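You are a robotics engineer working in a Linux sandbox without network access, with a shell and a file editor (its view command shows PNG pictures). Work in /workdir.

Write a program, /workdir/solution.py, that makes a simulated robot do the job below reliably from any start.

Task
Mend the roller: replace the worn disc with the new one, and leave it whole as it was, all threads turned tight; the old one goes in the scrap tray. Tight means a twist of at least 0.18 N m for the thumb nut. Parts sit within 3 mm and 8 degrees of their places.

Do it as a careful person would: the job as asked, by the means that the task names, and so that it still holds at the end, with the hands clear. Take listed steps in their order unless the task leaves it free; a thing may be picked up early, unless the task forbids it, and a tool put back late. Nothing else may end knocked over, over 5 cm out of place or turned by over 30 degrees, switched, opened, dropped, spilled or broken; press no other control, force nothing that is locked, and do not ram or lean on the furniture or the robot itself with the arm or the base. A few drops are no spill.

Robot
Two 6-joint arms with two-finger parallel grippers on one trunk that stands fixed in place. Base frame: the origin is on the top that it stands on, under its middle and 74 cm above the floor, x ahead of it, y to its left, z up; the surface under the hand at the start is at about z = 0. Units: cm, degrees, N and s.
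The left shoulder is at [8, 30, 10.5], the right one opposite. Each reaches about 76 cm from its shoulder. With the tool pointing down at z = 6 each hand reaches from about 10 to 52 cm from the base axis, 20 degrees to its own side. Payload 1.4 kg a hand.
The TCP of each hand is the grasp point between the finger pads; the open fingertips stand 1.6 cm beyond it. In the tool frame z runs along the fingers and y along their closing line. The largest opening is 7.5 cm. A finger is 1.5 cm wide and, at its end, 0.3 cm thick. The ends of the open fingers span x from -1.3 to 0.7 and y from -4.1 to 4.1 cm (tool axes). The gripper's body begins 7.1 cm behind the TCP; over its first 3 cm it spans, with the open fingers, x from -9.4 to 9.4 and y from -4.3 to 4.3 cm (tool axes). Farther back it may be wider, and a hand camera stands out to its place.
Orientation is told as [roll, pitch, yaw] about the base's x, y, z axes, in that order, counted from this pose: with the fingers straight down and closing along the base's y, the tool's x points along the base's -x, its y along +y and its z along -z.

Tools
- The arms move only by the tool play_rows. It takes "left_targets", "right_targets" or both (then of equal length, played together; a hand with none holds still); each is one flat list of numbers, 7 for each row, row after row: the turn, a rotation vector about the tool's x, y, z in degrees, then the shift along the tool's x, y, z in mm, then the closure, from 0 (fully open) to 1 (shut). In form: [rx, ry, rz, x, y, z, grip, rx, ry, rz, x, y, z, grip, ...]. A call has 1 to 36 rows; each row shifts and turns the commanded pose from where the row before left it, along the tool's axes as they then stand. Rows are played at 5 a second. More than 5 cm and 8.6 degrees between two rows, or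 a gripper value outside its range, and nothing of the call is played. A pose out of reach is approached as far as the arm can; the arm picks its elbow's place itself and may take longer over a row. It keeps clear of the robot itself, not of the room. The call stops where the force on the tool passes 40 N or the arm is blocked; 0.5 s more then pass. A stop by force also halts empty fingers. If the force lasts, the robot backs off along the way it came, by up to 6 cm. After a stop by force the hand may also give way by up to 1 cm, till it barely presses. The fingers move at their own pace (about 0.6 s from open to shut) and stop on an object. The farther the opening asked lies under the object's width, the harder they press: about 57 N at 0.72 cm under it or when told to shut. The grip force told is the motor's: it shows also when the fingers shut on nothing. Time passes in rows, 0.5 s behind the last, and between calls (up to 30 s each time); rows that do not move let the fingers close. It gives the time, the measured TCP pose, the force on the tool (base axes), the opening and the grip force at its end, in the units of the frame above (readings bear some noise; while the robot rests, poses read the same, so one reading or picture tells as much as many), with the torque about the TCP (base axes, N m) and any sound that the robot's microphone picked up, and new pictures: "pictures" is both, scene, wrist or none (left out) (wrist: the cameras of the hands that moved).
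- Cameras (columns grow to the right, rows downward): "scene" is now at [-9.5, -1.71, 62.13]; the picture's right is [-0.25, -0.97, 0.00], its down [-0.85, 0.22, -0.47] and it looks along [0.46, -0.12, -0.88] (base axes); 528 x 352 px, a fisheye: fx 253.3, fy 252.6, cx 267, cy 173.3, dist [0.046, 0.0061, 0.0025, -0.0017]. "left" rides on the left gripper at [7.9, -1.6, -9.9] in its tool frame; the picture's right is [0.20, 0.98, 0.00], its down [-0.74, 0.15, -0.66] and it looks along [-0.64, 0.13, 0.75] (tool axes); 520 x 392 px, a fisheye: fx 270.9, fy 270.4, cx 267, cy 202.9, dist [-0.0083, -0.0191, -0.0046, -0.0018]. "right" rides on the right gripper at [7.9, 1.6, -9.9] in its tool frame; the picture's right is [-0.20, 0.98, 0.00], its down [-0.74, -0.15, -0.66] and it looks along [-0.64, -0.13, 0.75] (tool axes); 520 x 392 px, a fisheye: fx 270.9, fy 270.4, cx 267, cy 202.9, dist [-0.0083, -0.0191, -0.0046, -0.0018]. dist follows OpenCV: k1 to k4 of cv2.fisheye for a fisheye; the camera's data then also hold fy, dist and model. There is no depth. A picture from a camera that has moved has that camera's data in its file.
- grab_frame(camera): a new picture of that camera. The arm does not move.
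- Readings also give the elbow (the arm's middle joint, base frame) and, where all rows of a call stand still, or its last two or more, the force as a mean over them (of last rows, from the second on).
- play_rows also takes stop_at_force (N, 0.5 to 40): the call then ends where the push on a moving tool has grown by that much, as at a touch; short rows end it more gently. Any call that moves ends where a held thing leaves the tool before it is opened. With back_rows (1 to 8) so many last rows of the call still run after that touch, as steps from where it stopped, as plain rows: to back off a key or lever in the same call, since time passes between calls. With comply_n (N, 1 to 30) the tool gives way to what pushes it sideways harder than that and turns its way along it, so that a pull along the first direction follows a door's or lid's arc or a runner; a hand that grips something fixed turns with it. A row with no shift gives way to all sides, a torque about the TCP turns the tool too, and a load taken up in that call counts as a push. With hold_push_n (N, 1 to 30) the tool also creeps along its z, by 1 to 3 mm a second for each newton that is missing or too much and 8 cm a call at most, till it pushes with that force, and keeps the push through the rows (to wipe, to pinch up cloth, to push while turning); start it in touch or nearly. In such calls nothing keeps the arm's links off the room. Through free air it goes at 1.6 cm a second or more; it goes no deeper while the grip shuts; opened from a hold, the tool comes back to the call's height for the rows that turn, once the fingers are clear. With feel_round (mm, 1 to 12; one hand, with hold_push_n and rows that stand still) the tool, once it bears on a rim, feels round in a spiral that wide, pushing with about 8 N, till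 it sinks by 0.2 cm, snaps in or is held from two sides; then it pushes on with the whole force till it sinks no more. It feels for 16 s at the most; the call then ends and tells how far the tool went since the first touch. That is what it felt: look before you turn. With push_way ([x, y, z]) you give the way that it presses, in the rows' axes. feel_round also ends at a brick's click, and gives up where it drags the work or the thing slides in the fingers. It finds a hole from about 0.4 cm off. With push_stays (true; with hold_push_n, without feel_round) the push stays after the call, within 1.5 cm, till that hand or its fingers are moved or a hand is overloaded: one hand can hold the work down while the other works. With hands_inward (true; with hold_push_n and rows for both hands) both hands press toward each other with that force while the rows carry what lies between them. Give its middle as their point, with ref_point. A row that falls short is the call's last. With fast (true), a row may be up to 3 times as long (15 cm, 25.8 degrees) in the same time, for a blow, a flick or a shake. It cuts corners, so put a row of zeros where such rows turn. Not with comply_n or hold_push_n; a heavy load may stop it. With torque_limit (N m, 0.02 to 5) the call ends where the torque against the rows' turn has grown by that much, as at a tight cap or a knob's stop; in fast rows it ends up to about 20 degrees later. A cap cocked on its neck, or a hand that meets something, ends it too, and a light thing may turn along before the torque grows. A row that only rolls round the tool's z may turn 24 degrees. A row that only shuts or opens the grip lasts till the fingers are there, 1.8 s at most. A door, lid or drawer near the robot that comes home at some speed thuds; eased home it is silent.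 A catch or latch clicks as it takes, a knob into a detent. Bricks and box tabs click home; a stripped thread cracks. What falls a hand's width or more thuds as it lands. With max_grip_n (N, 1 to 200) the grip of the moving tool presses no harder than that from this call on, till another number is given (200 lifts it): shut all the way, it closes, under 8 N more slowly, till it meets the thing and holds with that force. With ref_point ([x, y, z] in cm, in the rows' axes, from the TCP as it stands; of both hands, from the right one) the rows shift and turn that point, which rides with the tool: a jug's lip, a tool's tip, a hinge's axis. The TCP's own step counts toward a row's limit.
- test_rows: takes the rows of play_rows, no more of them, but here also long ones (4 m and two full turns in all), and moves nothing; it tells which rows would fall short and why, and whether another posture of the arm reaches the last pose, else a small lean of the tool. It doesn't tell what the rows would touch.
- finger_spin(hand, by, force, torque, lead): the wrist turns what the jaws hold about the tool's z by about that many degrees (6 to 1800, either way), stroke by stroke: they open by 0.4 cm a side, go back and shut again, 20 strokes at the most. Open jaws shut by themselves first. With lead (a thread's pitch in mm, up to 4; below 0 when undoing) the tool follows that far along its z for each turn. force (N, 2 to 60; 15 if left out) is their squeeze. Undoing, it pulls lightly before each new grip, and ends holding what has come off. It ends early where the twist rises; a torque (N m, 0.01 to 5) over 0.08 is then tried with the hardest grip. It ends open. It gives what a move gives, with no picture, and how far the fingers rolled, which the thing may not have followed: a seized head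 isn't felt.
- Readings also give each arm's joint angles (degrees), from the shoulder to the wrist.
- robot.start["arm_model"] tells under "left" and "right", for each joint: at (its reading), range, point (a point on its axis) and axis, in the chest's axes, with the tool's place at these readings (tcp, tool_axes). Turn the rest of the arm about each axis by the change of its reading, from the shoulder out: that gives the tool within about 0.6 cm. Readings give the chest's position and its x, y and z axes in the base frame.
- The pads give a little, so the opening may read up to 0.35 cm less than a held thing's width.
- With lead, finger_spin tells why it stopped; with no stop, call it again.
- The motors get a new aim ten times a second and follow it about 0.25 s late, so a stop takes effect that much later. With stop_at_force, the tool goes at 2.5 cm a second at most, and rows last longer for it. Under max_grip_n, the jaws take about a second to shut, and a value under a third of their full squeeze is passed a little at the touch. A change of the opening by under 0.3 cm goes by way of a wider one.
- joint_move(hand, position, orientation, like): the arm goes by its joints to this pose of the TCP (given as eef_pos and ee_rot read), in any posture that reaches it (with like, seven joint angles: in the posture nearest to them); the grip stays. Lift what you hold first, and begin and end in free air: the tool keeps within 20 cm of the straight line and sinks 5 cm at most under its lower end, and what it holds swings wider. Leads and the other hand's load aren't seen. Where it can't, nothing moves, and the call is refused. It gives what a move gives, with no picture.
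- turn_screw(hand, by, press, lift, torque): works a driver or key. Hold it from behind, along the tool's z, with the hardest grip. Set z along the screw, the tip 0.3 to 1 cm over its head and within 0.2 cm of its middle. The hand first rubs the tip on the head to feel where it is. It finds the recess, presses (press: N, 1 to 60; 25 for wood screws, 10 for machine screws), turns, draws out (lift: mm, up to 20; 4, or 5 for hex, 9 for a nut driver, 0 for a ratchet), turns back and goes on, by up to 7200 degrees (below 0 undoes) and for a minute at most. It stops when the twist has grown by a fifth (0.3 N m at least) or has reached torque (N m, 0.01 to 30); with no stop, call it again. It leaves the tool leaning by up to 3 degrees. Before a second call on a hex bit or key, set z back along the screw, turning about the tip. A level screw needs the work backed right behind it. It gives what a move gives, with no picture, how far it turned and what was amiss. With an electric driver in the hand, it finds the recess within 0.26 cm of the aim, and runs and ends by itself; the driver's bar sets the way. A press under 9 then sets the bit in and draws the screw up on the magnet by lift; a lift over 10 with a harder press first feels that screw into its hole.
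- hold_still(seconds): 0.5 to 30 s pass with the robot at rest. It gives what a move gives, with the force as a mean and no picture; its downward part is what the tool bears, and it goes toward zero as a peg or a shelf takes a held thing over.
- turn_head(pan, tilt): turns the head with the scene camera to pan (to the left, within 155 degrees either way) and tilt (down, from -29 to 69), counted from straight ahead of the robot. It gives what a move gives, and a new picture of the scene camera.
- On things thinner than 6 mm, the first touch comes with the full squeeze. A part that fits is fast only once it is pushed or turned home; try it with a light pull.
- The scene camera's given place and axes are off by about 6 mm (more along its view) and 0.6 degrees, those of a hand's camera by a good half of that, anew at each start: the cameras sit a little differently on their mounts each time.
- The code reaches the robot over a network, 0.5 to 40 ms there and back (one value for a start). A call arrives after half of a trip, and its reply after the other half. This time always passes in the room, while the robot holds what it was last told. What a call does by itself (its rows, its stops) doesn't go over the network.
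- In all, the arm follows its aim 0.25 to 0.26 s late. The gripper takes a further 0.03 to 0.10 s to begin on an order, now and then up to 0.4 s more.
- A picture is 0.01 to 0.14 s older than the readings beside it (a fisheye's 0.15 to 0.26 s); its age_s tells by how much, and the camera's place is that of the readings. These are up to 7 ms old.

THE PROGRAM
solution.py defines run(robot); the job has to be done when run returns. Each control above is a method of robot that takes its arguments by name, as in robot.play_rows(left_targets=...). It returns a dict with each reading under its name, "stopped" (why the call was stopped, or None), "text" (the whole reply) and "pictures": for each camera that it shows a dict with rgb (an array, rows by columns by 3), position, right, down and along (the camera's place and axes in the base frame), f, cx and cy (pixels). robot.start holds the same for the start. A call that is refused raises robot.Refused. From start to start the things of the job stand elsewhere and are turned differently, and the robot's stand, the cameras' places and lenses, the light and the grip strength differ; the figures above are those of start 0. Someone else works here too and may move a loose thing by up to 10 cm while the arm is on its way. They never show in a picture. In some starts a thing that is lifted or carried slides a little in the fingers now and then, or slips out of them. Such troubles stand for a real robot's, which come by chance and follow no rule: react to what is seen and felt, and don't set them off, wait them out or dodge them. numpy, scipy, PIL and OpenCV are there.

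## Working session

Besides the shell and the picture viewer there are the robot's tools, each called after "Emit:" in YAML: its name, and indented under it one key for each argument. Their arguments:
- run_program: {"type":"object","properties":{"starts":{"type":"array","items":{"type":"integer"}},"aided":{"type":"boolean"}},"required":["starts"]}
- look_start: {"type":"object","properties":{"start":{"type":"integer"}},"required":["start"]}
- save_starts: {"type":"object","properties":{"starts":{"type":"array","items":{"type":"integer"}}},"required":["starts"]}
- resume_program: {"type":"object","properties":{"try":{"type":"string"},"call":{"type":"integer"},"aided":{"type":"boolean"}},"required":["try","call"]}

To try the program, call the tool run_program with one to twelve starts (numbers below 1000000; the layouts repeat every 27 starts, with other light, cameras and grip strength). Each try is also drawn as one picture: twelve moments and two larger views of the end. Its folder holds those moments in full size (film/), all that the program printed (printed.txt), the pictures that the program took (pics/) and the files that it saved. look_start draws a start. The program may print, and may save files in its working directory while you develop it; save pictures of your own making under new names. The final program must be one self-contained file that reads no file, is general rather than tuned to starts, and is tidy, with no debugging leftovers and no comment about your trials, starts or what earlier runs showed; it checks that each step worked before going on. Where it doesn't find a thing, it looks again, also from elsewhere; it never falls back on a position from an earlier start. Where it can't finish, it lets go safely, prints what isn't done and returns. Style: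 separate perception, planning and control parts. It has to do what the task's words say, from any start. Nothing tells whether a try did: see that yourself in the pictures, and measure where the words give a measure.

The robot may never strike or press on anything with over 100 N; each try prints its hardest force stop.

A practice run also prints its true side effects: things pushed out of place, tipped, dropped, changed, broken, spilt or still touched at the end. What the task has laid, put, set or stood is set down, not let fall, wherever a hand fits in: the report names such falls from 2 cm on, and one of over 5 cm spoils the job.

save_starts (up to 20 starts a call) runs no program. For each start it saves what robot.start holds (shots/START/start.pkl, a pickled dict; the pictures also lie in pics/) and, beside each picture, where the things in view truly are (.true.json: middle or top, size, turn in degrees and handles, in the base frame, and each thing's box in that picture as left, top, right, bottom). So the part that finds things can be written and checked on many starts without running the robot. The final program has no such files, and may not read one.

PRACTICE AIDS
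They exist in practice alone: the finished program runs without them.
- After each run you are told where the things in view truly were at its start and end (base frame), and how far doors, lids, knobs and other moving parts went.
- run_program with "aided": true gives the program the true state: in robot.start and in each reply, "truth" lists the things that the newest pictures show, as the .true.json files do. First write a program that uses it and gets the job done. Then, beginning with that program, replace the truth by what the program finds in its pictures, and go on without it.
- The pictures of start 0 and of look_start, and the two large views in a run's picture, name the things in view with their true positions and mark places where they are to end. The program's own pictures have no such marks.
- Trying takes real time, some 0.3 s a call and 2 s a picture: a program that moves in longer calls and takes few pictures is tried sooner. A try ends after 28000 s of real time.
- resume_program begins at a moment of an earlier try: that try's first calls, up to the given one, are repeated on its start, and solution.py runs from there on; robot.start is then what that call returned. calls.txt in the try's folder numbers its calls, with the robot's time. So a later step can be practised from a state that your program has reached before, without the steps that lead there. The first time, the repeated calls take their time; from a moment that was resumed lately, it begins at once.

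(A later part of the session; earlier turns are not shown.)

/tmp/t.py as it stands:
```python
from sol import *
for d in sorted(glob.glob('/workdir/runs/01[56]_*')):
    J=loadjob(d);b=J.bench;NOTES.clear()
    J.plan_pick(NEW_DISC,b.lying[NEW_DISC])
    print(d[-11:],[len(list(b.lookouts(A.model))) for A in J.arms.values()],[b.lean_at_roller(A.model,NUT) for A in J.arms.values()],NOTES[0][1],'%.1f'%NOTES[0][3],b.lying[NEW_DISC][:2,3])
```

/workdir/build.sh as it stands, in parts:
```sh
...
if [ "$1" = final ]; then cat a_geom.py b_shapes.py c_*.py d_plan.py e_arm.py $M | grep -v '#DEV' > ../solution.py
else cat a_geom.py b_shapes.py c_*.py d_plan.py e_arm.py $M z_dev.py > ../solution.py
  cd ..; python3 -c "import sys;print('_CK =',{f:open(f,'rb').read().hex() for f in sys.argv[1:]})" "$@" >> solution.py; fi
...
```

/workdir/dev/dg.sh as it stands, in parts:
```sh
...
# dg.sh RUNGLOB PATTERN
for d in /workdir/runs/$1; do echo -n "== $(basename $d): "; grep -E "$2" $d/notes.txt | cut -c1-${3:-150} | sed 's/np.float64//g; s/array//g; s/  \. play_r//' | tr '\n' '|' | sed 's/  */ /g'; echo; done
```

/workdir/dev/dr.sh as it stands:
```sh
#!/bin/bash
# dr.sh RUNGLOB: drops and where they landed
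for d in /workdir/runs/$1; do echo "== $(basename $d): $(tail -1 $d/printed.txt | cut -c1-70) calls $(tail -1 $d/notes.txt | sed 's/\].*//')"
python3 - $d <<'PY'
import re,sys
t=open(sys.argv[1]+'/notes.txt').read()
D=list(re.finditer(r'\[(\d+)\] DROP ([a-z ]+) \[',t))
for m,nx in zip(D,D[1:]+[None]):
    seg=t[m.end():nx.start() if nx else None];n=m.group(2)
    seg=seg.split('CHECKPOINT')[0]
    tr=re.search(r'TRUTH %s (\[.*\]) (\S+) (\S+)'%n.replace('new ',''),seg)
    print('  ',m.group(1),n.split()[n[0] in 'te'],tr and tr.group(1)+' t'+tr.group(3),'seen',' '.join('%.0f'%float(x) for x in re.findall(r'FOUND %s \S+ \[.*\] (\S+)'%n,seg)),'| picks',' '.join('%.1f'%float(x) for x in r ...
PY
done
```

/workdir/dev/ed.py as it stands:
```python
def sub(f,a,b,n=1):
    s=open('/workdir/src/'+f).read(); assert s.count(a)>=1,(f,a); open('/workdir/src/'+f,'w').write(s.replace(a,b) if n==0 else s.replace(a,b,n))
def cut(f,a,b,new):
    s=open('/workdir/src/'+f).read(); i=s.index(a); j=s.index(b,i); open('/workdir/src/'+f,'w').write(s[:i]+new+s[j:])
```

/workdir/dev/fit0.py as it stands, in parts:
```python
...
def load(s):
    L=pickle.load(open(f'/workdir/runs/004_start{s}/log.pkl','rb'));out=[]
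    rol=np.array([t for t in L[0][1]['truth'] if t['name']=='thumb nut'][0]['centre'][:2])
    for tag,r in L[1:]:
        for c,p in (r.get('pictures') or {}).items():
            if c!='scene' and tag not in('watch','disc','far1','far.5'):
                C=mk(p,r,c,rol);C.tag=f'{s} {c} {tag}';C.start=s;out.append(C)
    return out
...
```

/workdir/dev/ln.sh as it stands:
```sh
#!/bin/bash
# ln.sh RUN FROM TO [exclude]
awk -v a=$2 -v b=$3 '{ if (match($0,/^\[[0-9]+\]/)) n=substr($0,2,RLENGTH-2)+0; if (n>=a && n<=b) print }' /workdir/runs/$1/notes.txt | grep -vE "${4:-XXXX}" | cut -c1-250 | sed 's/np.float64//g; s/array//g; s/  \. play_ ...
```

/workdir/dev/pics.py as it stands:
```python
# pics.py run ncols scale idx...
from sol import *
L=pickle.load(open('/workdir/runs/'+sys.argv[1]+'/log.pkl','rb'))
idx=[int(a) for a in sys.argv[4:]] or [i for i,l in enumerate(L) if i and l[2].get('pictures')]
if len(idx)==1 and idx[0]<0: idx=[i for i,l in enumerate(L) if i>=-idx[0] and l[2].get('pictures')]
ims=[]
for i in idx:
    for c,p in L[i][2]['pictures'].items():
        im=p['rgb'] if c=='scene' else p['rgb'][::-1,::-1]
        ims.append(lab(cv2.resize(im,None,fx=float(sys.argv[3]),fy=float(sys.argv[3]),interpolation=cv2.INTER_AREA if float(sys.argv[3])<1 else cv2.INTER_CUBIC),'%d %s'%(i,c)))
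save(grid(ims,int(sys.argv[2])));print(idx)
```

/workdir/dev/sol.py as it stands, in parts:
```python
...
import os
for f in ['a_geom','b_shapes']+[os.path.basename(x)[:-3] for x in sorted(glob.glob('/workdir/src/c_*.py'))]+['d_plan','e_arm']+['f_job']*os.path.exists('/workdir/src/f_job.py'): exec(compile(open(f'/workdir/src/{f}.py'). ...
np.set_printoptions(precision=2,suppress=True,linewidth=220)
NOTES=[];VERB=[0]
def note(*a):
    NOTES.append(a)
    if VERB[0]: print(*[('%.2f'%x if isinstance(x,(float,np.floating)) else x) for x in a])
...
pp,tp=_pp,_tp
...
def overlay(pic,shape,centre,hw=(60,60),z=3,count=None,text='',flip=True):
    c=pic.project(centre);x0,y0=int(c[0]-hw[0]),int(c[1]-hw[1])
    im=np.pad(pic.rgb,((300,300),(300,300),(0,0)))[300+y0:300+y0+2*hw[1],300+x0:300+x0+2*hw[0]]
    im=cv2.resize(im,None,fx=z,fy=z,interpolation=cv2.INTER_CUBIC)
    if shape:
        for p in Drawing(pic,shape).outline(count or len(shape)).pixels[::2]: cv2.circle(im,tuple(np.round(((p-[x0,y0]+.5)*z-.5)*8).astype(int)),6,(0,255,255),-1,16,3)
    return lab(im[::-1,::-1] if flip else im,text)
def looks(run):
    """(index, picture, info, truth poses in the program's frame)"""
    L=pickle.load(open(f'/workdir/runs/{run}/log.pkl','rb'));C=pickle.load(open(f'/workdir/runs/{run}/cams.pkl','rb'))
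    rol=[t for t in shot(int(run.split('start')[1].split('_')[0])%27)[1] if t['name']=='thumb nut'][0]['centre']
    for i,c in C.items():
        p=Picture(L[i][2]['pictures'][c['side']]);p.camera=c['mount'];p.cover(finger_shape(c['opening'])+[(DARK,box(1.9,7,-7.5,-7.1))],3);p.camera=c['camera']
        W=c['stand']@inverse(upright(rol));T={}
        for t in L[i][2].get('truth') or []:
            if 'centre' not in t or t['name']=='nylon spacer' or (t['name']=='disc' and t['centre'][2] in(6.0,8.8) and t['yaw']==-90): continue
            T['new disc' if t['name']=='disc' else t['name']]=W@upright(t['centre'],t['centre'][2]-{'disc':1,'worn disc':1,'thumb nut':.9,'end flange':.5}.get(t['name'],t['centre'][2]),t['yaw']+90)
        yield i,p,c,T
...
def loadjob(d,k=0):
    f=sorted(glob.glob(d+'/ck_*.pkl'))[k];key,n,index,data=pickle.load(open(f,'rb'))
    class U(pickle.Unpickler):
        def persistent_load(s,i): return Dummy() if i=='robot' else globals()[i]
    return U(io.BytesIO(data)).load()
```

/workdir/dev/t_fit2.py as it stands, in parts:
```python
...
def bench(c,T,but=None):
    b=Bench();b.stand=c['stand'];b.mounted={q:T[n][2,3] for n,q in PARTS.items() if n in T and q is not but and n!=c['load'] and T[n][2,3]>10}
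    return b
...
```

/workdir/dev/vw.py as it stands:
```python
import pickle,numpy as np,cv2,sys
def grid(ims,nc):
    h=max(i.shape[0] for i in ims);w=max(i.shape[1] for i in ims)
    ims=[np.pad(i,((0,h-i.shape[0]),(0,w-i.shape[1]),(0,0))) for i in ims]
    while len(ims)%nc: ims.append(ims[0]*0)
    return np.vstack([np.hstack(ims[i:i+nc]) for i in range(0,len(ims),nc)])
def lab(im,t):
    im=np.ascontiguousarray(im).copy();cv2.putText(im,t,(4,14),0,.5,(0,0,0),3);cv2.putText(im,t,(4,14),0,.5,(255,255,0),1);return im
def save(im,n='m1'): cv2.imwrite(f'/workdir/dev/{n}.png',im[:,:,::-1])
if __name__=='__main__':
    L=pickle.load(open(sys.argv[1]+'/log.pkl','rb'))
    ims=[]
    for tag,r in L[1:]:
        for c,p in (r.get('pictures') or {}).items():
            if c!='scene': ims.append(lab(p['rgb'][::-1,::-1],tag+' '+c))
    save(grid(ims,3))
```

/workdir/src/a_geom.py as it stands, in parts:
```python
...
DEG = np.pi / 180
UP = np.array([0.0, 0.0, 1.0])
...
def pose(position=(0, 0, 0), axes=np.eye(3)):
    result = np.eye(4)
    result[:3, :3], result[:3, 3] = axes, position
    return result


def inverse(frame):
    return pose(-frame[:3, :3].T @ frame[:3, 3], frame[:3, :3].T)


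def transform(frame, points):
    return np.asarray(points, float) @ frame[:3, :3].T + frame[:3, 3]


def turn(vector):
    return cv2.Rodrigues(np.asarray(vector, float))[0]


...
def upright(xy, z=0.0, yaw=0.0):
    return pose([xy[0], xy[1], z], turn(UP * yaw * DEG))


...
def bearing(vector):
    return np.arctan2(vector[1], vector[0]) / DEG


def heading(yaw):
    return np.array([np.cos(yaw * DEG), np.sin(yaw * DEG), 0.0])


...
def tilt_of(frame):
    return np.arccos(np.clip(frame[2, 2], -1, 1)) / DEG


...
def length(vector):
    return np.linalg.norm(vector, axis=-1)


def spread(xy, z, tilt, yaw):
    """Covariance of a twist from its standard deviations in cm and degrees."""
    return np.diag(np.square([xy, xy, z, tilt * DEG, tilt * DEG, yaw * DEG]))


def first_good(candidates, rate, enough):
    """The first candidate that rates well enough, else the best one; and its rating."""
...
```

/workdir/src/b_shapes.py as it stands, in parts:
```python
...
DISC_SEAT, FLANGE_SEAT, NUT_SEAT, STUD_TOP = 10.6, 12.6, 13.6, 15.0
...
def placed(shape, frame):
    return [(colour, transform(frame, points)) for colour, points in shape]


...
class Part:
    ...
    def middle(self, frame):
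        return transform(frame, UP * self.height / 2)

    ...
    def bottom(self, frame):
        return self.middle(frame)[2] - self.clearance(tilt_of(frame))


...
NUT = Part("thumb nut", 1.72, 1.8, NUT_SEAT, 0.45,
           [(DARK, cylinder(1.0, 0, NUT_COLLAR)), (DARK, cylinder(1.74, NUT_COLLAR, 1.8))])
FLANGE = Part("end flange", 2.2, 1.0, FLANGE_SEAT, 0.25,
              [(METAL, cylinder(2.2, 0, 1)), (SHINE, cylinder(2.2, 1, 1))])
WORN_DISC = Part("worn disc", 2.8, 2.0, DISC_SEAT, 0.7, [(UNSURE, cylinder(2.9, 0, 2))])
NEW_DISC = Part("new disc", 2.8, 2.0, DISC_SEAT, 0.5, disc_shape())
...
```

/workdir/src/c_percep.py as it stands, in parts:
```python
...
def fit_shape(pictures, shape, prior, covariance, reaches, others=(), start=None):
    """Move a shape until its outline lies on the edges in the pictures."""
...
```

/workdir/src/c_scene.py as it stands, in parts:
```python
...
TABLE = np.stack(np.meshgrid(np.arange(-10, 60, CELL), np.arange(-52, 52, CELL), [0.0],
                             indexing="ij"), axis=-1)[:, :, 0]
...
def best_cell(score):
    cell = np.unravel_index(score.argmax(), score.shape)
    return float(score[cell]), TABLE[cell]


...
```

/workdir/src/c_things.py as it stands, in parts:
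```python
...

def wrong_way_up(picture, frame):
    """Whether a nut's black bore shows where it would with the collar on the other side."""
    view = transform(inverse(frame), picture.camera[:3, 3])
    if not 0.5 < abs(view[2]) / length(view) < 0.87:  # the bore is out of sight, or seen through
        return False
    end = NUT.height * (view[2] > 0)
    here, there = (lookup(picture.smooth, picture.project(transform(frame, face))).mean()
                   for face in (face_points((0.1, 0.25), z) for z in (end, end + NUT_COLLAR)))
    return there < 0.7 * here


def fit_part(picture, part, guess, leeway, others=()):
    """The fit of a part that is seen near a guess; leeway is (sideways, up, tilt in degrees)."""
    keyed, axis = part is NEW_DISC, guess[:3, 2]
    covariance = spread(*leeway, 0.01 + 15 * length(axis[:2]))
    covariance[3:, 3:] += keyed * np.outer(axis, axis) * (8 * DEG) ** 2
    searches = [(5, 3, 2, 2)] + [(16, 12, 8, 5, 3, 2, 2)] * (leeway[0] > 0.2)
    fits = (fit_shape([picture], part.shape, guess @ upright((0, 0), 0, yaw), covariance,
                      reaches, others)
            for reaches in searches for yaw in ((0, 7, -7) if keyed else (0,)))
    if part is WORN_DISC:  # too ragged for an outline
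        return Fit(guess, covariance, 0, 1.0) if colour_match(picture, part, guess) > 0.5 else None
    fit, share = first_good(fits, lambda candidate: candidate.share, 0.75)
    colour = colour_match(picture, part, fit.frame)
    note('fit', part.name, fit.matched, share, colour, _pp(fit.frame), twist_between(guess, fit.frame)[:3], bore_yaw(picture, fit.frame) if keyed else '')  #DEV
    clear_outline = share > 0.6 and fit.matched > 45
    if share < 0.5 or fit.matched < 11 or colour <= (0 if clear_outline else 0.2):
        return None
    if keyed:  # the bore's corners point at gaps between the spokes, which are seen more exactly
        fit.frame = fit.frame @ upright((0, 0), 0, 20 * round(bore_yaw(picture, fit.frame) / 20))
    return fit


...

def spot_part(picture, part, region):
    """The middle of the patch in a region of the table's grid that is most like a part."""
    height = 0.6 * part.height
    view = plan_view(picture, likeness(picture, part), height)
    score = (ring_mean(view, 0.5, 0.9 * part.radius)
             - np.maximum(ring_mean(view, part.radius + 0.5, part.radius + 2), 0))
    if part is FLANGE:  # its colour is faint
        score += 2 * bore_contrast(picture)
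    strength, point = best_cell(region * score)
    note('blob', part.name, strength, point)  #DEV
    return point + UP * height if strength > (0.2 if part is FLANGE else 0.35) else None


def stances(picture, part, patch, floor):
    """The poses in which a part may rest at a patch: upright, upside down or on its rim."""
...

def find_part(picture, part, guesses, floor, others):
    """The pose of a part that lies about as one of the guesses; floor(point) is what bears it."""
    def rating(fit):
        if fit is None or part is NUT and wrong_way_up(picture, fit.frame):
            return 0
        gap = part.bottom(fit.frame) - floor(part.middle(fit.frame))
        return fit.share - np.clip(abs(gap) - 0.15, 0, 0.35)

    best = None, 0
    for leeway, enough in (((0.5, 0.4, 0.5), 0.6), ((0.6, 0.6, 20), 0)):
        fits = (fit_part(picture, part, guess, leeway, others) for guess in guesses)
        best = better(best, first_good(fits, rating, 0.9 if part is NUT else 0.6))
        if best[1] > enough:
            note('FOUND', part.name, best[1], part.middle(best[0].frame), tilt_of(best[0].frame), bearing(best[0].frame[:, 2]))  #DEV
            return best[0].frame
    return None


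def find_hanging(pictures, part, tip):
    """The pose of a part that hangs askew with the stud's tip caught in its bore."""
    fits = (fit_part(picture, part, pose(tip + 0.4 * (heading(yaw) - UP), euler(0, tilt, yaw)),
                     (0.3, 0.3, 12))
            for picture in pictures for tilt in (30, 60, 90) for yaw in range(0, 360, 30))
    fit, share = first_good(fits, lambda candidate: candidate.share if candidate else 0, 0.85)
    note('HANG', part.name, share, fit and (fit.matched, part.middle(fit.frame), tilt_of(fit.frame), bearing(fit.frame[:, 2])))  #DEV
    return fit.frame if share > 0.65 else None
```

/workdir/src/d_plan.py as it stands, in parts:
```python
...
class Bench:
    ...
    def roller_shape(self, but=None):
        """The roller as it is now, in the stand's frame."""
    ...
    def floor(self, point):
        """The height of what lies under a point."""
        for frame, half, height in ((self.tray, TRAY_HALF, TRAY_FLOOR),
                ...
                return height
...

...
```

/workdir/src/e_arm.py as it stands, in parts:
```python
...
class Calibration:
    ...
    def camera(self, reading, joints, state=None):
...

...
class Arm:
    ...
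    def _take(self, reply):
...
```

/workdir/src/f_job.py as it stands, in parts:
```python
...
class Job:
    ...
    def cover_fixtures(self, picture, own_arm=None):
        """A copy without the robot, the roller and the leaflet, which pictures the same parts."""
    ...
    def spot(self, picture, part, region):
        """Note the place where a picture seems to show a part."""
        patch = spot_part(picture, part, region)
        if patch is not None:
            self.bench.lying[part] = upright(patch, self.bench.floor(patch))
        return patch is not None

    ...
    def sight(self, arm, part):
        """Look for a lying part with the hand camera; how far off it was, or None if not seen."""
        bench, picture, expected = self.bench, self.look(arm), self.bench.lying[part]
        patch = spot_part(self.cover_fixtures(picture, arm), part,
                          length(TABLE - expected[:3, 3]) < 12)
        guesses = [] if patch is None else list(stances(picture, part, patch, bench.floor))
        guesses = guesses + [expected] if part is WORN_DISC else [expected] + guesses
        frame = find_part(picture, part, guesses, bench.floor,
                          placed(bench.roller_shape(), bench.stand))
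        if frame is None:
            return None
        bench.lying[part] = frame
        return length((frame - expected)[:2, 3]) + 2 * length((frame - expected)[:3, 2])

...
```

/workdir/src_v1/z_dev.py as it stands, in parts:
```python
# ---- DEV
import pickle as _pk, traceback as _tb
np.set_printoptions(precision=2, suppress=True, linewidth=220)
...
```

```bash
cd /workdir/dev; cp /tmp/t.py t_tmp.py; python3 t_tmp.py; ./dr.sh '019_*'; for r in 10 15; do echo == $r; grep -nE 'DROP|blob|pick|FOUND|HANG|TRUTH (end|disc|roller)' ../runs/019_start$r/notes.txt | tail -28 | cut -d: -f2- | sed 's/np.float64//g; s/  */ /g' | cut -c1-120; done
```

```text
015_start40 [6, 6] [40, 15] left 2.6 [29.25  3.75]
015_start41 [6, 6] [35, 30] right 4.9 [ 33.   -17.75]
015_start42 [6, 6] [35, 20] right 2.4 [ 26.5  -24.75]
015_start43 [6, 6] [30, 15] right 2.4 [ 18.5 -19. ]
015_start44 [5, 6] [25, 15] right 2.1 [ 28. -23.]
015_start45 [6, 6] [25, 15] right 2.4 [ 25.25 -18.25]
015_start46 [6, 6] [35, 15] left 1.4 [33.25  5.25]
015_start47 [6, 6] [40, 15] right 2.0 [ 26.75 -38.25]
015_start48 [6, 6] [35, 15] right 3.0 [ 26.25 -31.  ]
015_start49 [6, 5] [15, 30] right 3.3 [16.75 -7.5 ]
015_start50 [6, 5] [15, 35] right 2.2 [ 26.   -20.75]
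015_start51 [6, 6] [15, 40] left 2.2 [34.5  -2.75]
/016_start1 [6, 6] [25, 40] left 4.1 [18.75 -4.  ]
016_start13 [6, 6] [40, 15] right 2.3 [29.5  5.5]
016_start20 [6, 6] [40, 15] right 2.0 [ 24.75 -38.5 ]
016_start24 [6, 6] [15, 40] left 2.3 [35.   -2.75]
/016_start3 [6, 6] [40, 15] right 0.9 [ 21.25 -35.75]
016_start47 [6, 6] [40, 15] right 2.0 [ 26.75 -38.25]
/016_start5 [4, 4] [15, 15] right 3.5 [ 23.   -17.25]
/016_start7 [6, 6] [40, 20] right 2.8 [ 25.5 -18.5]
== 019_start0: Stopped: the end flange was not found within reach. Not done: fit the  calls [286
   177 new [26.0, 3.0, 11.6] t0 seen  | picks 
   200 flange [26.3, -7.2, 1.4] t26 seen 19 | picks 0.9 0.8 0.9 1.1 1.2 2.1 -2.4 2.9
== 019_start10: Stopped: the end flange was not found within reach. Not done: fit the  calls [293
   160 new [31.0, 8.0, 11.6] t0 seen  | picks 
   183 flange [28.3, -13.1, 0.5] t180 seen 0 0 0 | picks 5.0
   210 flange [39.7, 17.5, 0.5] t180 seen 0 | picks 1.4 1.0 2.1 -1.3 0.6 1.0 1.2 2.1
== 019_start11: Stopped: the new disc was not found within reach. Not done: fit the ne calls [216
   174 new [61.2, 17.7, 2.8] t90 seen  | picks 
== 019_start15: Stopped: the new disc was not found within reach. Not done: fit the ne calls [209
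   160 new [40.7, -12.1, 2.8] t90 seen  | picks 0.8
== 019_start2: The roller is mended, its nut is tight, and the worn disc is in the sc calls [732
   158 new [31.0, -2.0, 11.6] t0 seen  | picks 
   180 flange [35.8, -13.6, 0.5] t180 seen 0 0 0 | picks 1.0
   207 flange [25.8, -11.0, 0.5] t180 seen 0 0 0 | picks 1.0
   269 nut [33.6, 5.7, 0.9] t180 seen 180 180 180 171 180 180 180 180 90 90 91 0 0 0 0 | picks 0.7 0.7 2.5 2.0 3.4 3.5 2.8
   378 nut [22.9, -39.0, 0.9] t180 seen 180 180 180 180 90 90 90 90 90 90 90 90 90 90 90 90 90 90 90 90 90 90 90 90 90 90 90 90 90 90 90 90 90 90 90 90 89 0 0 8 | picks 2.8 1.9 2.1 3.5 2.9 3.5 2.9 3.5 2.9 3.5 2.8 3.5 2.9 3.5 2.9 3.5 2.9 3.5 2.9 3.5 3.0 3.5 2.9 2.2
== 019_start6: Stopped: the thumb nut could not be picked up. Not done: fit and tight calls [368
   159 new [31.0, 8.0, 11.6] t0 seen  | picks 
   182 flange [30.9, 8.0, 13.1] t0 seen  | picks 
   205 nut [38.8, 7.3, 0.9] t0 seen 180 180 0 180 180 0 180 180 0 180 180 0 180 180 0 180 180 0 180 180 0 180 180 0 180 180 0 180 180 0 180 180 0 180 180 0 | picks 0.0 0.0 -0.1 0.0 -0.1 0.0 -0.1 0.0 -0.1 0.0 -0.1 -0.0 -0.1 0.0 -0.1 0.0 -0.1 0.0 -0.1 -0.0 -0.1 0.0 -0.1 0.0
== 019_start8: Stopped: the end flange was not found within reach. Not done: fit the  calls [279
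   165 new [29.8, 13.4, 1.0] t180 seen 0 0 0 | picks 2.0
   192 new [21.0, 3.0, 11.6] t180 seen  | picks 
   213 flange [-32.5, 29.1, -66.9] t94 seen  | picks -0.1 2.1 0.6 -1.8 3.8 -4.0 -1.3
== 019_start9: Stopped: the end flange was not found within reach. Not done: fit the  calls [295
   167 new [33.3, 2.3, 1.0] t0 seen 0 0 0 | picks 0.1
   195 new [21.0, -2.0, 11.6] t0 seen  | picks 
   215 flange [20.6, -0.4, 14.8] t90 seen  | picks 2.5 0.3 2.1 1.4 -2.1 1.2 -1.9 5.2 1.3 -3.8
== 10
[230] pick right ((-127.45776404798315), 30) 1.02
[233] blob end flange 0.20 [ 13. -50. 0.]
[238] blob end flange 0.13 [14.5 3.25 0. ]
[240] blob end flange 0.48 [ 5. -13.25 0. ]
[240] pick right ((163.38451795230975), 30) 2.08
[244] blob end flange 0.23 [ -6.75 -15. 0. ]
[249] blob end flange 0.16 [9.75 3.75 0. ]
[251] blob end flange 0.29 [49.75 -7.25 0. ]
[251] pick right ((27.458763748963715), 40) -1.32
[253] blob end flange 0.16 [ 19.5 -14.5 0. ]
[255] blob end flange 0.21 [23. 29. 0.]
[255] pick left ((-63.39805251604911), 0) 0.62
[258] blob end flange 0.34 [23.25 29.25 0. ]
[263] blob end flange 0.17 [ 13.5 -49.75 0. ]
[265] blob end flange 0.11 [29.75 24. 0. ]
[267] blob end flange 0.09 [ 0.75 -11. 0. ]
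[269] blob end flange 0.33 [31.5 25.75 0. ]
[269] pick left ((30.519467844865332), 15) 0.96
[273] blob end flange 1.44 [39.25 17.25 0. ]
[273] FOUND end flange 0.61 [39.77 17.21 0.11] 0.37 -63.05
[275] pick left ((9.249919682734973), 30) 1.23
[278] blob end flange 0.87 [39.5 17. 0. ]
[283] blob end flange 0.09 [ 26.75 -33.75 0. ]
[285] blob end flange 0.22 [ 7. -49.75 0. ]
[285] pick right ((-137.07396656505404), 30) 2.12
[288] blob end flange 0.00 [ 9.5 -38.5 0. ]
 return self.pick_up(part)
 File "solution.py", line 1511, in pick_up
== 15
[149] FOUND new disc 0.91 [ 25.26 -23.92 0.94] 0.27 32.81
[151] blob new disc 0.99 [ 25.25 -23.75 0. ]
[151] FOUND new disc 0.90 [ 25.23 -23.87 0.95] 0.50 20.78
[153] blob new disc 0.97 [ 25.25 -23.75 0. ]
[153] FOUND new disc 0.93 [ 25.23 -23.84 0.98] 0.41 43.81
[160] DROP new disc [0.38 0.19 0. ]
[166] TRUTH disc [40.7, -12.1, 2.8] 159.00 90
[166] TRUTH roller leaflet [54.4, 0.2, 13.3] -97.00 0
[170] HANG new disc 0 None
[172] blob new disc 0.22 [ 40.75 -10.25 0. ]
[173] blob new disc 0.15 [27.5 21.5 0. ]
[174] blob new disc 0.21 [ 38.75 -12. 0. ]
[176] blob new disc 0.09 [26.5 20.75 0. ]
[178] blob new disc 0.09 [27. 20.5 0. ]
[180] blob new disc 0.08 [27.25 20.5 0. ]
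[182] blob new disc 0.09 [27.5 19.75 0. ]
[184] blob new disc 0.30 [ 39. -11.25 0. ]
[186] blob new disc 0.23 [49. 8.75 0. ]
[189] blob new disc 0.00 [-10. -52. 0.]
[191] blob new disc 0.37 [ 40.5 -10.5 0. ]
[191] pick left ((-19.566936673222997), 40) 0.82
[195] blob new disc 0.29 [ 40.5 -10.75 0. ]
[200] blob new disc 0.20 [27. 23.5 0. ]
[202] blob new disc 0.14 [27.5 22.75 0. ]
[204] blob new disc 0.07 [26.75 18.5 0. ]
[206] blob new disc 0.00 [ 37.75 -42.5 0. ]
 return self.pick_up(part)
 File "solution.py", line 1511, in pick_up
```

```bash
cd /workdir/dev; ./ln.sh 019_start10 210 232 ' l t| r t|route|register|fit ' ; ./ln.sh 019_start10 273 278 ' l t| r t|route' | cut -c1-110; python3 pics.py 019_start10 3 0.75 222 223 226 273 278
```

```text
[210] DROP end flange [-0.12 0.34 0. ]
[216] TRUTH end flange [39.7, 17.5, 0.5] -175.00 180
[220] HANG end flange 0 None
[222] . turn_head
[222] blob end flange 0.43 [39.75 17.25 0. ]
[222] pick left ((9.295308650008916), 30) 1.36
[225] blob end flange 0.79 [39. 17.25 0. ]
[229] . turn_head
[229] blob end flange 0.07 [20.5 39.75 0. ]
[230] . turn_head
[230] blob end flange 0.20 [ 17.75 -39. 0. ]
[230] pick right ((-127.45776404798315), 30) 1.02
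[273] register 53 0.78 [-0.23 0.03 -0.16 0.15 0.29 -0.16]
[273] blob end flange 1.44 [39.25 17.25 0. ]
[273] fit end flange 20 0.16 0.18 [31.78 25.35 -0.08 -0. 0. -0. ] [ 0.28 -0.4 -0.08] 
[273] fit end flange 88 0.86 0.26 [39.77 17.21 -0.39 0.33 0.17 0. ] [ 0.42 -0.03 -0.39] 
[273] FOUND end flange 0.61 [39.77 17.21 0.11] 0.37 -63.05
[275] pick left ((9.249919682734973), 30) 1.23
[278] register 90 0.46 [-0.2 -0.1 -0.19 0.23 0.13 -0.26]
[278] blob end flange 0.87 [39.5 17. 0. ]
[278] fit end flange 113 0.84 -0.10 [39.72 17.13 -0.26 0.45 0.18 0. ] [-0.05 -0.09 0.13] 
[278] fit end flange 113 0.83 -0.10 [39.71 17.12 -0.25 0.27 0.15 0. ] [ 0.12 0.1 -0.25] 
[278] fit end flange 94 0.59 -0.11 [37.63 16.9 1.66 4.39 89.77 12.57] [ 0.18 0.32 -0.54] 
[278] fit end flange 52 0.44 -0.09 [ 37.57 16.01 2.25 -136.59 89.99 -98.21] [ 0.06 -0.33 0.05] 
[278] fit end flange 54 0.36 -0.10 [ 37.79 16.08 2.16 -176.45 89.95 -117.99] [ 0.09 -0.08 -0.04] 
[278] fit end flange 41 0.31 -0.14 [ 37.87 16.26 2.31 168.16 89.91 -121.5 ] [-0.07 0.17 0.11] 
[278] fit end flange 36 0.26 -0.11 [ 38.37 15.69 2.24 -1.79 89.84 121.5 ] [ 0.18 -0.46 0.04] 
[278] fit end flange 56 0.38 -0.12 [ 38.45 16.55 2.24 15.8 89.97 170.88] [0.08 0.22 0.04] 
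[278] fit end flange 112 0.83 -0.10 [39.72 17.13 -0.26 0.55 0.19 0. ] [-0.05 -0.09 0.13] 
[278] fit end flange 113 0.83 -0.10 [39.71 17.12 -0.25 0.53 0.23 0. ] [ 0.11 0.1 -0.25] 
[278] fit end flange 112 0.70 -0.09 [ 38.46 16.78 0.62 -60.4 86.14 -45.78] [ 1.01 0.2 -1.58] 
[278] fit end flange 59 0.50 -0.10 [ 37.76 16.05 2.14 -168.56 83.21 -125.08] [ 0.25 -0.29 -0.06] 
[278] fit end flange 57 0.38 -0.11 [ 38.02 16.14 1.98 -85.82 85.42 -36.62] [ 0.32 -0.01 -0.22] 
[278] fit end flange 71 0.53 -0.15 [ 37.99 16.13 2.32 -161.18 62.25 -92.7 ] [0.04 0.04 0.12] 
[278] fit end flange 38 0.29 -0.11 [ 38.47 16.27 2.04 40.79 87.25 159.65] [ 0.27 0.12 -0.16] 
[278] fit end flange 58 0.39 -0.12 [ 38.74 16.76 1.95 46.92 83.06 -154.46] [ 0.36 0.42 -0.25] 
[222, 223, 226, 273, 278]
```

View /workdir/dev/m1.png

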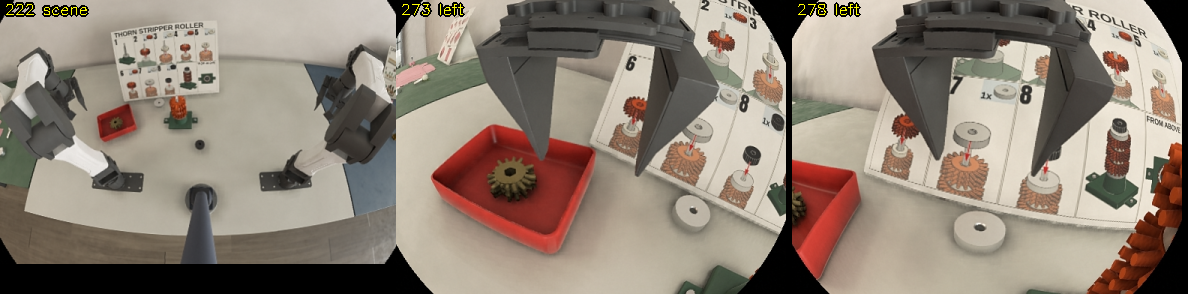

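```bash
cd /workdir/dev; ./ln.sh 019_start15 195 195 ' l t| r t|route' | cut -c1-110 | head -9; ./ln.sh 019_start6 205 232 ' l t| r t|route|fit' | cut -c1-110;  ./ln.sh 019_start9 215 226 ' l t| r t|route' | sort -k6 -r | grep -E 'fit|HANG' | head -5| cut -c1-140;  ./ln.sh 019_start0 200 240 ' l t| r t|route|fit' | cut -c1-110; cat > t_tmp.py <<'E'
from sol import *
ims=[]
for run,idx,name in (('019_start15',(191,195),'new disc'),('019_start6',range(216,230),'thumb nut'),('019_start9',range(216,227),'end flange'),('019_start0',range(212,232),'end flange')):
    n=0
    for i,p,c,T in looks(run):
        if i in idx and name in T and n<4: ims.append(overlay(p,None,T[name][:3,3]+.5*UP,hw=(70,60),z=2,text='%s %d'%(run[9:],i)));n+=1
save(grid(ims,4))
E
python3 t_tmp.py
```

```text
[195] register 124 0.81 [-0.24 -0.04 -0.12 0.01 0.18 -0.01]
[195] blob new disc 0.29 [ 40.5 -10.75 0. ]
[195] fit new disc 12 0.06 0.85 [ 40.66 -11.03 0.34 -0.01 -0.02 1.05] [ 0.16 -0.53 0.34] 3.43
[195] fit new disc 14 0.07 0.96 [ 40.37 -10.08 -0.06 25.7 18.54 7.87] [-0.13 0.42 -0.06] -18.78
[205] DROP thumb nut [ 0.25 -0.12 0. ]
[211] TRUTH thumb nut [38.8, 7.3, 0.9] -24.00 0
[211] register 261 0.82 [-0.02 0.09 -0.1 0.03 -0.13 0.04]
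[213] register 278 0.83 [ 0.02 0.05 -0.04 0.13 -0.31 -0.05]
[215] register 213 0.76 [ 0.01 0.08 -0.05 -0.01 -0.08 -0.02]
[215] HANG thumb nut 0 None
[217] . turn_head
[217] blob thumb nut 0.28 [16. 29.5 0. ]
[218] . turn_head
[218] blob thumb nut 0.27 [15.75 29.5 0. ]
[219] . turn_head
[219] blob thumb nut 0.20 [16.25 29. 0. ]
[221] register 226 0.79 [-0.31 -0.03 -0.26 0.25 0.26 -0.38]
[221] blob thumb nut 0.83 [39. 7. 0.]
[221] pick left ((55.14804987935523), 0) 0.00
[224] register 381 0.80 [-0.18 -0.23 -0. 0.21 0.17 -0.33]
[224] blob thumb nut 0.96 [39. 7.25 0. ]
[224] FOUND thumb nut 0.92 [38.82 7.19 1.09] 179.93 116.53
[226] pick left ((55.22497717896219), 0) 0.02
[229] register 371 0.78 [-0.03 -0.05 -0.01 0.09 0.03 -0.08]
[229] blob thumb nut 0.96 [39. 7.25 0. ]
[229] FOUND thumb nut 0.93 [38.82 7.19 1.09] 179.88 108.13
[231] register 474 0.79 [-0.09 -0.11 0. 0.1 0.23 -0.11]
[231] blob thumb nut 0.97 [39. 7.25 0. ]
[231] FOUND thumb nut 0.87 [38.81 7.15 0.66] 0.07 -156.88
[225] fit end flange 78 0.60 0.86 [ 19.69 -0.71 14.74 -68.74 83.35 78.19] [0.18 0.81 0.14] 
[225] fit end flange 54 0.59 1.06 [ 19.68 -1.22 14.86 175.39 84.12 -33.54] [0.02 0.16 0.26] 
[225] fit end flange 61 0.52 -0.18 [20.29 -1.69 14.63 -4.87 64.68 1.01] [0.03 0.03 0.03] 
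[225] fit end flange 43 0.50 0.65 [ 19.37 -1.47 14.66 88.19 89.2 -120.24] [-0.15 0.05 0.06] 
[225] fit end flange 63 0.50 -0.23 [20.32 -1.67 14.54 -0.44 29.86 -0.46] [ 0.06 0.05 -0.06] 
[200] DROP end flange [ 0.16 -0.18 0. ]
[206] TRUTH end flange [26.3, -7.2, 1.4] -74.00 26
[206] TRUTH thumb nut [26.7, -10.9, 0.9] -112.00 0
[206] register 223 0.82 [ 0.03 0.06 -0.03 0.06 -0.02 0.06]
[208] register 245 0.85 [-0.04 -0.04 -0.01 0.04 -0.07 -0.09]
[210] register 184 0.82 [ 0.01 0.04 -0.01 -0.02 0.05 0.03]
[210] HANG end flange 0 None
[212] . turn_head
[212] blob end flange 0.93 [26. -6.75 0. ]
[212] pick right ((89.26907253313968), 15) 0.92
[215] register 259 0.84 [-0.3 0. -0.11 -0.17 0.08 0.29]
[215] blob end flange 0.16 [25.75 -6.5 0. ]
[219] . turn_head
[219] blob end flange 0.01 [15.5 32. 0. ]
[220] . turn_head
[220] blob end flange 0.20 [17.25 16. 0. ]
[220] pick left ((-111.16593504623154), 15) 0.78
[223] register 136 0.89 [-0.16 -0.1 -0. 0. -0.08 -0.24]
[223] blob end flange 0.39 [15.75 15.5 0. ]
[227] register 206 0.90 [-0.31 0.03 -0.18 0.16 0.29 -0.2 ]
[227] blob end flange 0.21 [21.5 14.25 0. ]
[227] pick left ((-85.42141962425586), 15) 0.90
[230] register 250 0.79 [-0.18 -0.08 -0.03 0.04 0.03 -0.27]
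[230] blob end flange 0.20 [18. 7. 0.]
[234] register 103 0.90 [-0. 0.07 -0.07 0.12 0.08 0.01]
[234] blob end flange 0.27 [ 4.25 -14. 0. ]
[234] pick right ((196.17113174666102), 15) 1.06
[239] register 0 0.00 [0. 0. 0. 0. 0. 0.]
[239] blob end flange 0.25 [ -1. -20.25 0. ]
```

View /workdir/dev/m1.png

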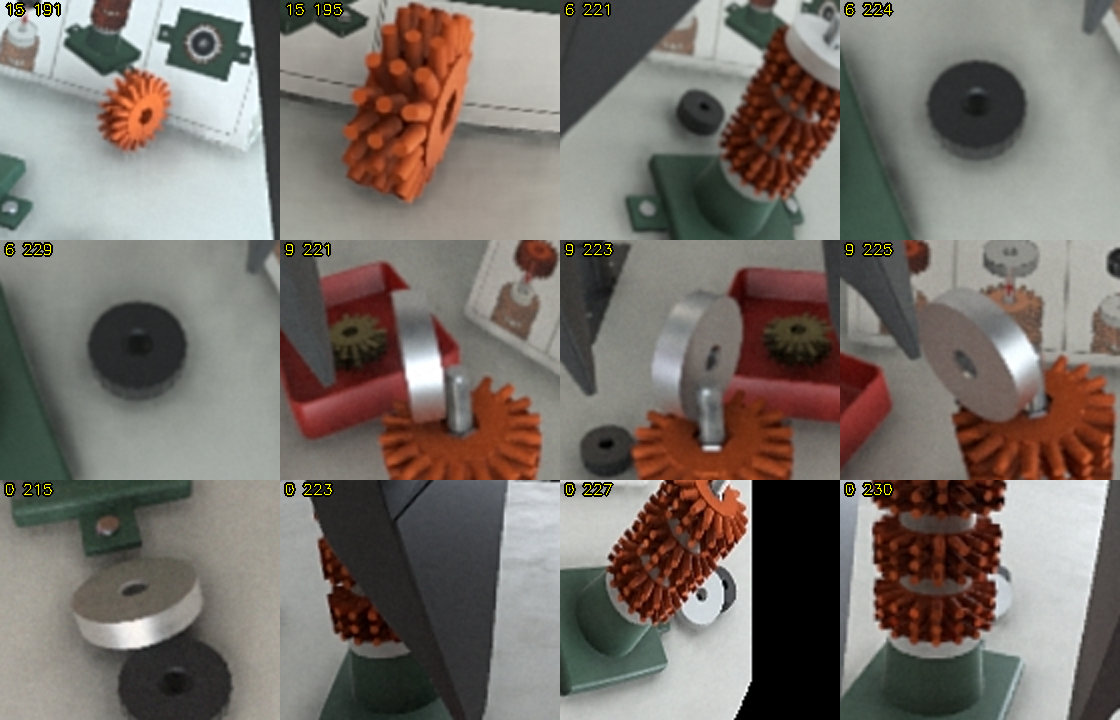

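```bash
cd /workdir/dev; cat > /tmp/e3.py <<'E'
from ed import *
cut('c_things.py','def wrong_way_up(','    end = NUT.height','''def wrong_way_up(picture, frame, expected):
    """Whether a nut's black bore shows where it would with the collar on the other side."""
    view = transform(inverse(frame), picture.camera[:3, 3])
    if abs(view[2]) < 0.5 * length(view):  # seen from the side, the outline tells
        return False
    if abs(view[2]) > 0.87 * length(view):  # seen end on, both ends look alike
        return frame[:3, 2] @ expected[:3, 2] < -0.5
''')
sub('c_things.py','colour <= (0 if clear_outline else 0.2)','colour < (-0.3 if clear_outline else 0.2)')
sub('c_things.py','''    strength, point = best_cell(region * score)
    note('blob', part.name, strength, point)  #DEV
    return point + UP * height if strength > (0.2 if part is FLANGE else 0.35) else None
''','''    strength, point = best_cell(region * score)
    note('blob', part.name, strength, point)  #DEV
    return point + UP * height if strength > least else None
''')
sub('c_things.py','def spot_part(picture, part, region):','def spot_part(picture, part, region, least):')
cut('c_things.py','def find_part(','    best = None, 0','''def find_part(picture, part, expected, patches, floor, others):
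    """The pose of a part that lies as expected or at a patch; floor(point) is what bears it."""
    def rating(fit):
        if fit is None or part is NUT and wrong_way_up(picture, fit.frame, expected):
            return 0
        gap = part.bottom(fit.frame) - floor(part.middle(fit.frame))
        return fit.share - np.clip(abs(gap) - 0.15, 0, 0.35)

    guesses = [guess for patch in patches if patch is not None
               for guess in stances(picture, part, patch, floor)]
    guesses = guesses + [expected] if part is WORN_DISC else [expected] + guesses
''')
s=open('/workdir/src/c_things.py').read();s=s[:s.index('def find_hanging(')]+'''def find_hanging(pictures, part, tip):
    """The pose of a part that hangs askew on the stud's tip or leans against it."""
    guesses = (pose(tip + aside * heading(yaw) - 0.4 * UP, turn(heading(yaw + 90) * tilt * DEG))
               for tilt, aside in ((30, 0.4), (60, 0.4), (90, 0.9)) for yaw in range(0, 360, 30))
    fits = (fit_shape(pictures, part.shape, guess, spread(0.5, 0.3, 15, 15),
                      (16, 12, 8, 5, 3, 2, 2)) for guess in guesses)
    fit, share = first_good(fits, lambda candidate: candidate.share, 0.7)
    note('HANG', part.name, share, fit.matched, part.middle(fit.frame), tilt_of(fit.frame), bearing(fit.frame[:, 2]))  #DEV
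    return fit.frame if share > 0.45 else None

''';open('/workdir/src/c_things.py','w').write(s)
cut('f_job.py','        patch = spot_part(self.cover_fixtures(picture, arm), part,','        if frame is None:','''        distance = length((TABLE - part.middle(expected))[..., :2])
        patches = [spot_part(self.cover_fixtures(picture, arm), part, distance < 12, 0.2),
                   spot_part(picture, part, distance < 4, 0)]
        frame = find_part(picture, part, expected, patches, bench.floor,
                          placed(bench.roller_shape(), bench.stand))
''')
sub('f_job.py','patch = spot_part(picture, part, region)','patch = spot_part(picture, part, region, 0.2 if part in (FLANGE, NEW_DISC) else 0.35)')
sub('z_dev.py','import pickle as _pk, traceback as _tb','import pickle as _pk, traceback as _tb, warnings as _w\n_w.filterwarnings("ignore", message="Gimbal")')
E
PYTHONPATH=.:$PYTHONPATH python3 /tmp/e3.py
cat > t_sight.py <<'E'
# t_sight.py GLOB: rerun Job.sight on recorded close looks, expected = upright near the truth
from sol import *
import re,time,warnings;warnings.filterwarnings('ignore')
rng=np.random.default_rng(0);N=bad=0;t0=time.time()
for d in sorted(glob.glob('/workdir/runs/'+sys.argv[1])):
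    run=os.path.basename(d);t=open(d+'/notes.txt').read();L=pickle.load(open(d+'/log.pkl','rb'))
    B={int(i):n for i,n in re.findall(r'\[(\d+)\] blob ([a-z ]+) \S',t)};job=loadjob(d);b=job.bench;seen=set()
    for i,p,c,T in looks(run):
        if i not in B: continue
        part=[q for q in (NUT,FLANGE,NEW_DISC,WORN_DISC) if q.name==B[i]][0]
        if part.name not in T: continue
        tr=[x for x in L[i][2]['truth'] if x['name']==part.name.replace('new ','') and not (x['name']=='disc' and x['centre'][2] in (6.0,8.8))][0]
        mid=T[part.name][:3,3]+UP*part.height/2
        key=(part.name,tuple(tr['centre']),tuple((tp(c['tool'])/[3,3,2,9,9,20]).round()))
        if mid[2]>5 or length((c['tool'][:3,3]-mid)[:2])>5 or key in seen: continue
        seen.add(key)
        if len(sys.argv)>2 and tr['tilt']==0 and rng.random()>float(sys.argv[2]): continue
        for a in job.arms.values(): a._take(L[i][2])
        b.mounted={q:q.seat for q in (WORN_DISC,NEW_DISC,FLANGE,NUT) if q.name in c['mounted']}
        job.look=lambda arm:p;b.lying[part]=upright(mid+rng.normal(size=3)*.7,b.floor(mid));NOTES.clear()
        r=job.sight(job.arms[c['side']],part);f=b.lying[part];N+=1
        e=length(part.middle(f)-mid);dt=abs(tilt_of(f)-tr['tilt']);dt=dt if part is NUT else min(dt,abs(180-tilt_of(f)-tr['tilt']))
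        if r is None or e>1.3 or dt>8:
            v=p.camera[:3,3]-mid;fs=[n for n in NOTES if n[0]=='fit'];m=max(fs,key=lambda n:n[3]) if fs else [0]*5
            print(run[1:],i,part.name,'true',tr['centre'],tr['tilt'],'cos %.2f'%(v[2]/length(v)),'none' if r is None else 'err %.1f tilt %.0f'%(e,tilt_of(f)),'best %d %.2f %.2f'%tuple(m[2:5]));bad+=1
print(bad,'of',N,'%.1f s each'%((time.time()-t0)/max(N,1)))
E
cat > t_hang.py <<'E'
from sol import *
import re,time,warnings;warnings.filterwarnings('ignore')
for d in sorted(glob.glob('/workdir/runs/'+sys.argv[1])):
    run=os.path.basename(d);t=open(d+'/notes.txt').read();K=list(looks(run))
    for i,n in re.findall(r'\[(\d+)\] HANG ([a-z ]+) \S',t):
        part=[q for q in (NUT,FLANGE,NEW_DISC,WORN_DISC) if q.name==n][0];k=[x for x in K if x[0]<=int(i)][-3:];T=k[-1][3].get(n)
        NOTES.clear();t0=time.time();find_hanging([x[1] for x in k],part,k[0][2]['stand'][:3,3]+UP*STUD_TOP);N=NOTES[-1]
        print(run[1:],i,n,'%.2f'%N[2],*((N[3:6],T[:3,3]+UP*part.height/2) if T is not None and T[2,3]>9 else ()),'%.0fs'%(time.time()-t0))
E
(python3 t_hang.py '01[6789]_*' > o2.txt 2>&1 &) ; python3 t_sight.py '01[89]_*' 0.25; cat o2.txt
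```

```text
18_start0 285 thumb nut true [21.6, -1.8, 1.7] 145 cos 0.58 err 0.6 tilt 12 best 54 0.62 1.00
18_start0 290 thumb nut true [21.6, -1.8, 1.7] 145 cos 0.98 err 0.5 tilt 0 best 57 0.81 1.00
18_start0 297 thumb nut true [21.6, -1.8, 1.7] 145 cos 0.36 err 0.3 tilt 98 best 56 0.57 1.00
18_start0 299 thumb nut true [21.6, -1.8, 1.7] 145 cos 0.20 none best 36 0.49 1.00
18_start0 328 thumb nut true [32.6, 23.0, 0.9] 180 cos 1.00 err 0.8 tilt 0 best 71 1.00 1.00
18_start0 330 thumb nut true [32.6, 23.0, 0.9] 180 cos 0.99 err 0.7 tilt 0 best 87 0.99 1.00
18_start2 231 end flange true [23.9, -8.4, 1.4] 155 cos 0.69 err 0.4 tilt 61 best 85 0.64 0.12
18_start2 233 end flange true [23.9, -8.4, 1.4] 155 cos 0.49 none best 62 0.43 0.85
18_start2 235 end flange true [23.9, -8.4, 1.4] 155 cos 0.39 none best 61 0.46 0.82
18_start6 232 thumb nut true [42.0, -5.9, 0.9] 180 cos 0.14 none best 46 0.46 0.93
18_start9 259 end flange true [25.2, 6.2, 0.5] 180 cos 0.51 none best 51 0.38 0.80
18_start9 261 end flange true [25.2, 6.2, 0.5] 180 cos 0.43 none best 37 0.24 -0.55
18_start9 288 end flange true [15.1, 3.9, 2.2] 90 cos 0.66 err 0.5 tilt 107 best 40 0.51 0.48
19_start0 215 end flange true [26.3, -7.2, 1.4] 26 cos 0.81 err 0.7 tilt 90 best 93 0.71 -0.01
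19_start0 254 end flange true [26.3, -7.2, 1.4] 26 cos 0.70 none best 54 0.42 0.20
19_start2 293 thumb nut true [33.6, 5.7, 0.9] 180 cos 0.45 err 0.3 tilt 13 best 74 0.65 0.78
19_start2 313 thumb nut true [23.5, 8.7, 0.9] 180 cos 1.00 err 0.9 tilt 0 best 73 0.99 1.00
19_start2 315 thumb nut true [23.5, 8.7, 0.9] 180 cos 0.99 err 0.8 tilt 0 best 91 0.96 1.00
19_start2 317 thumb nut true [23.5, 8.7, 0.9] 180 cos 0.99 err 0.8 tilt 0 best 106 0.95 1.00
19_start2 398 thumb nut true [22.9, -39.0, 0.9] 180 cos 1.00 err 0.9 tilt 0 best 72 0.97 1.00
19_start2 400 thumb nut true [22.9, -39.0, 0.9] 180 cos 1.00 err 0.8 tilt 1 best 91 0.99 1.00
19_start2 402 thumb nut true [22.9, -39.0, 0.9] 180 cos 0.99 err 0.9 tilt 134 best 92 0.86 1.00
22 of 139 2.1 s each
18_start0 191 end flange 0.42 1s
18_start0 218 end flange 0.44 1s
18_start0 280 thumb nut 0.14 1s
18_start0 318 thumb nut 0.17 1s
18_start10 191 end flange 0.41 1s
18_start10 217 end flange 0.41 1s
18_start11 174 new disc 0.08 4s
18_start11 273 end flange 0.36 1s
18_start11 301 end flange 0.37 1s
18_start2 199 end flange 0.42 1s
18_start2 226 end flange 0.47 1s
18_start2 300 end flange 0.43 1s
18_start2 366 end flange 0.81 (237, array([32.19, -1.35, 14.88]), np.float64(91.010046592529)) [32.22 -1.33 14.8 ] 1s
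18_start4 194 end flange 0.37 1s
18_start4 232 end flange 0.38 1s
18_start4 259 end flange 0.40 1s
18_start4 389 thumb nut 0.13 1s
18_start6 217 thumb nut 0.14 1s
18_start8 175 new disc 0.06 4s
18_start8 204 new disc 0.07 4s
18_start8 283 end flange 0.43 1s
18_start9 131 end flange 0.37 1s
18_start9 201 new disc 0.06 4s
18_start9 252 end flange 0.40 1s
19_start0 210 end flange 0.38 1s
19_start10 193 end flange 0.40 1s
19_start10 220 end flange 0.40 1s
19_start11 184 new disc 0.07 4s
19_start15 170 new disc 0.07 4s
19_start2 190 end flange 0.39 1s
19_start2 217 end flange 0.39 1s
19_start2 279 thumb nut 0.14 1s
19_start2 388 thumb nut 0.12 1s
19_start6 215 thumb nut 0.15 1s
19_start8 175 new disc 0.08 4s
19_start8 223 end flange 0.41 1s
19_start9 177 new disc 0.09 4s
19_start9 225 end flange 0.75 (226, array([19.52, -0.06, 14.85]), np.float64(89.85114437601783)) [19.45 -0.12 14.8 ] 1s
```

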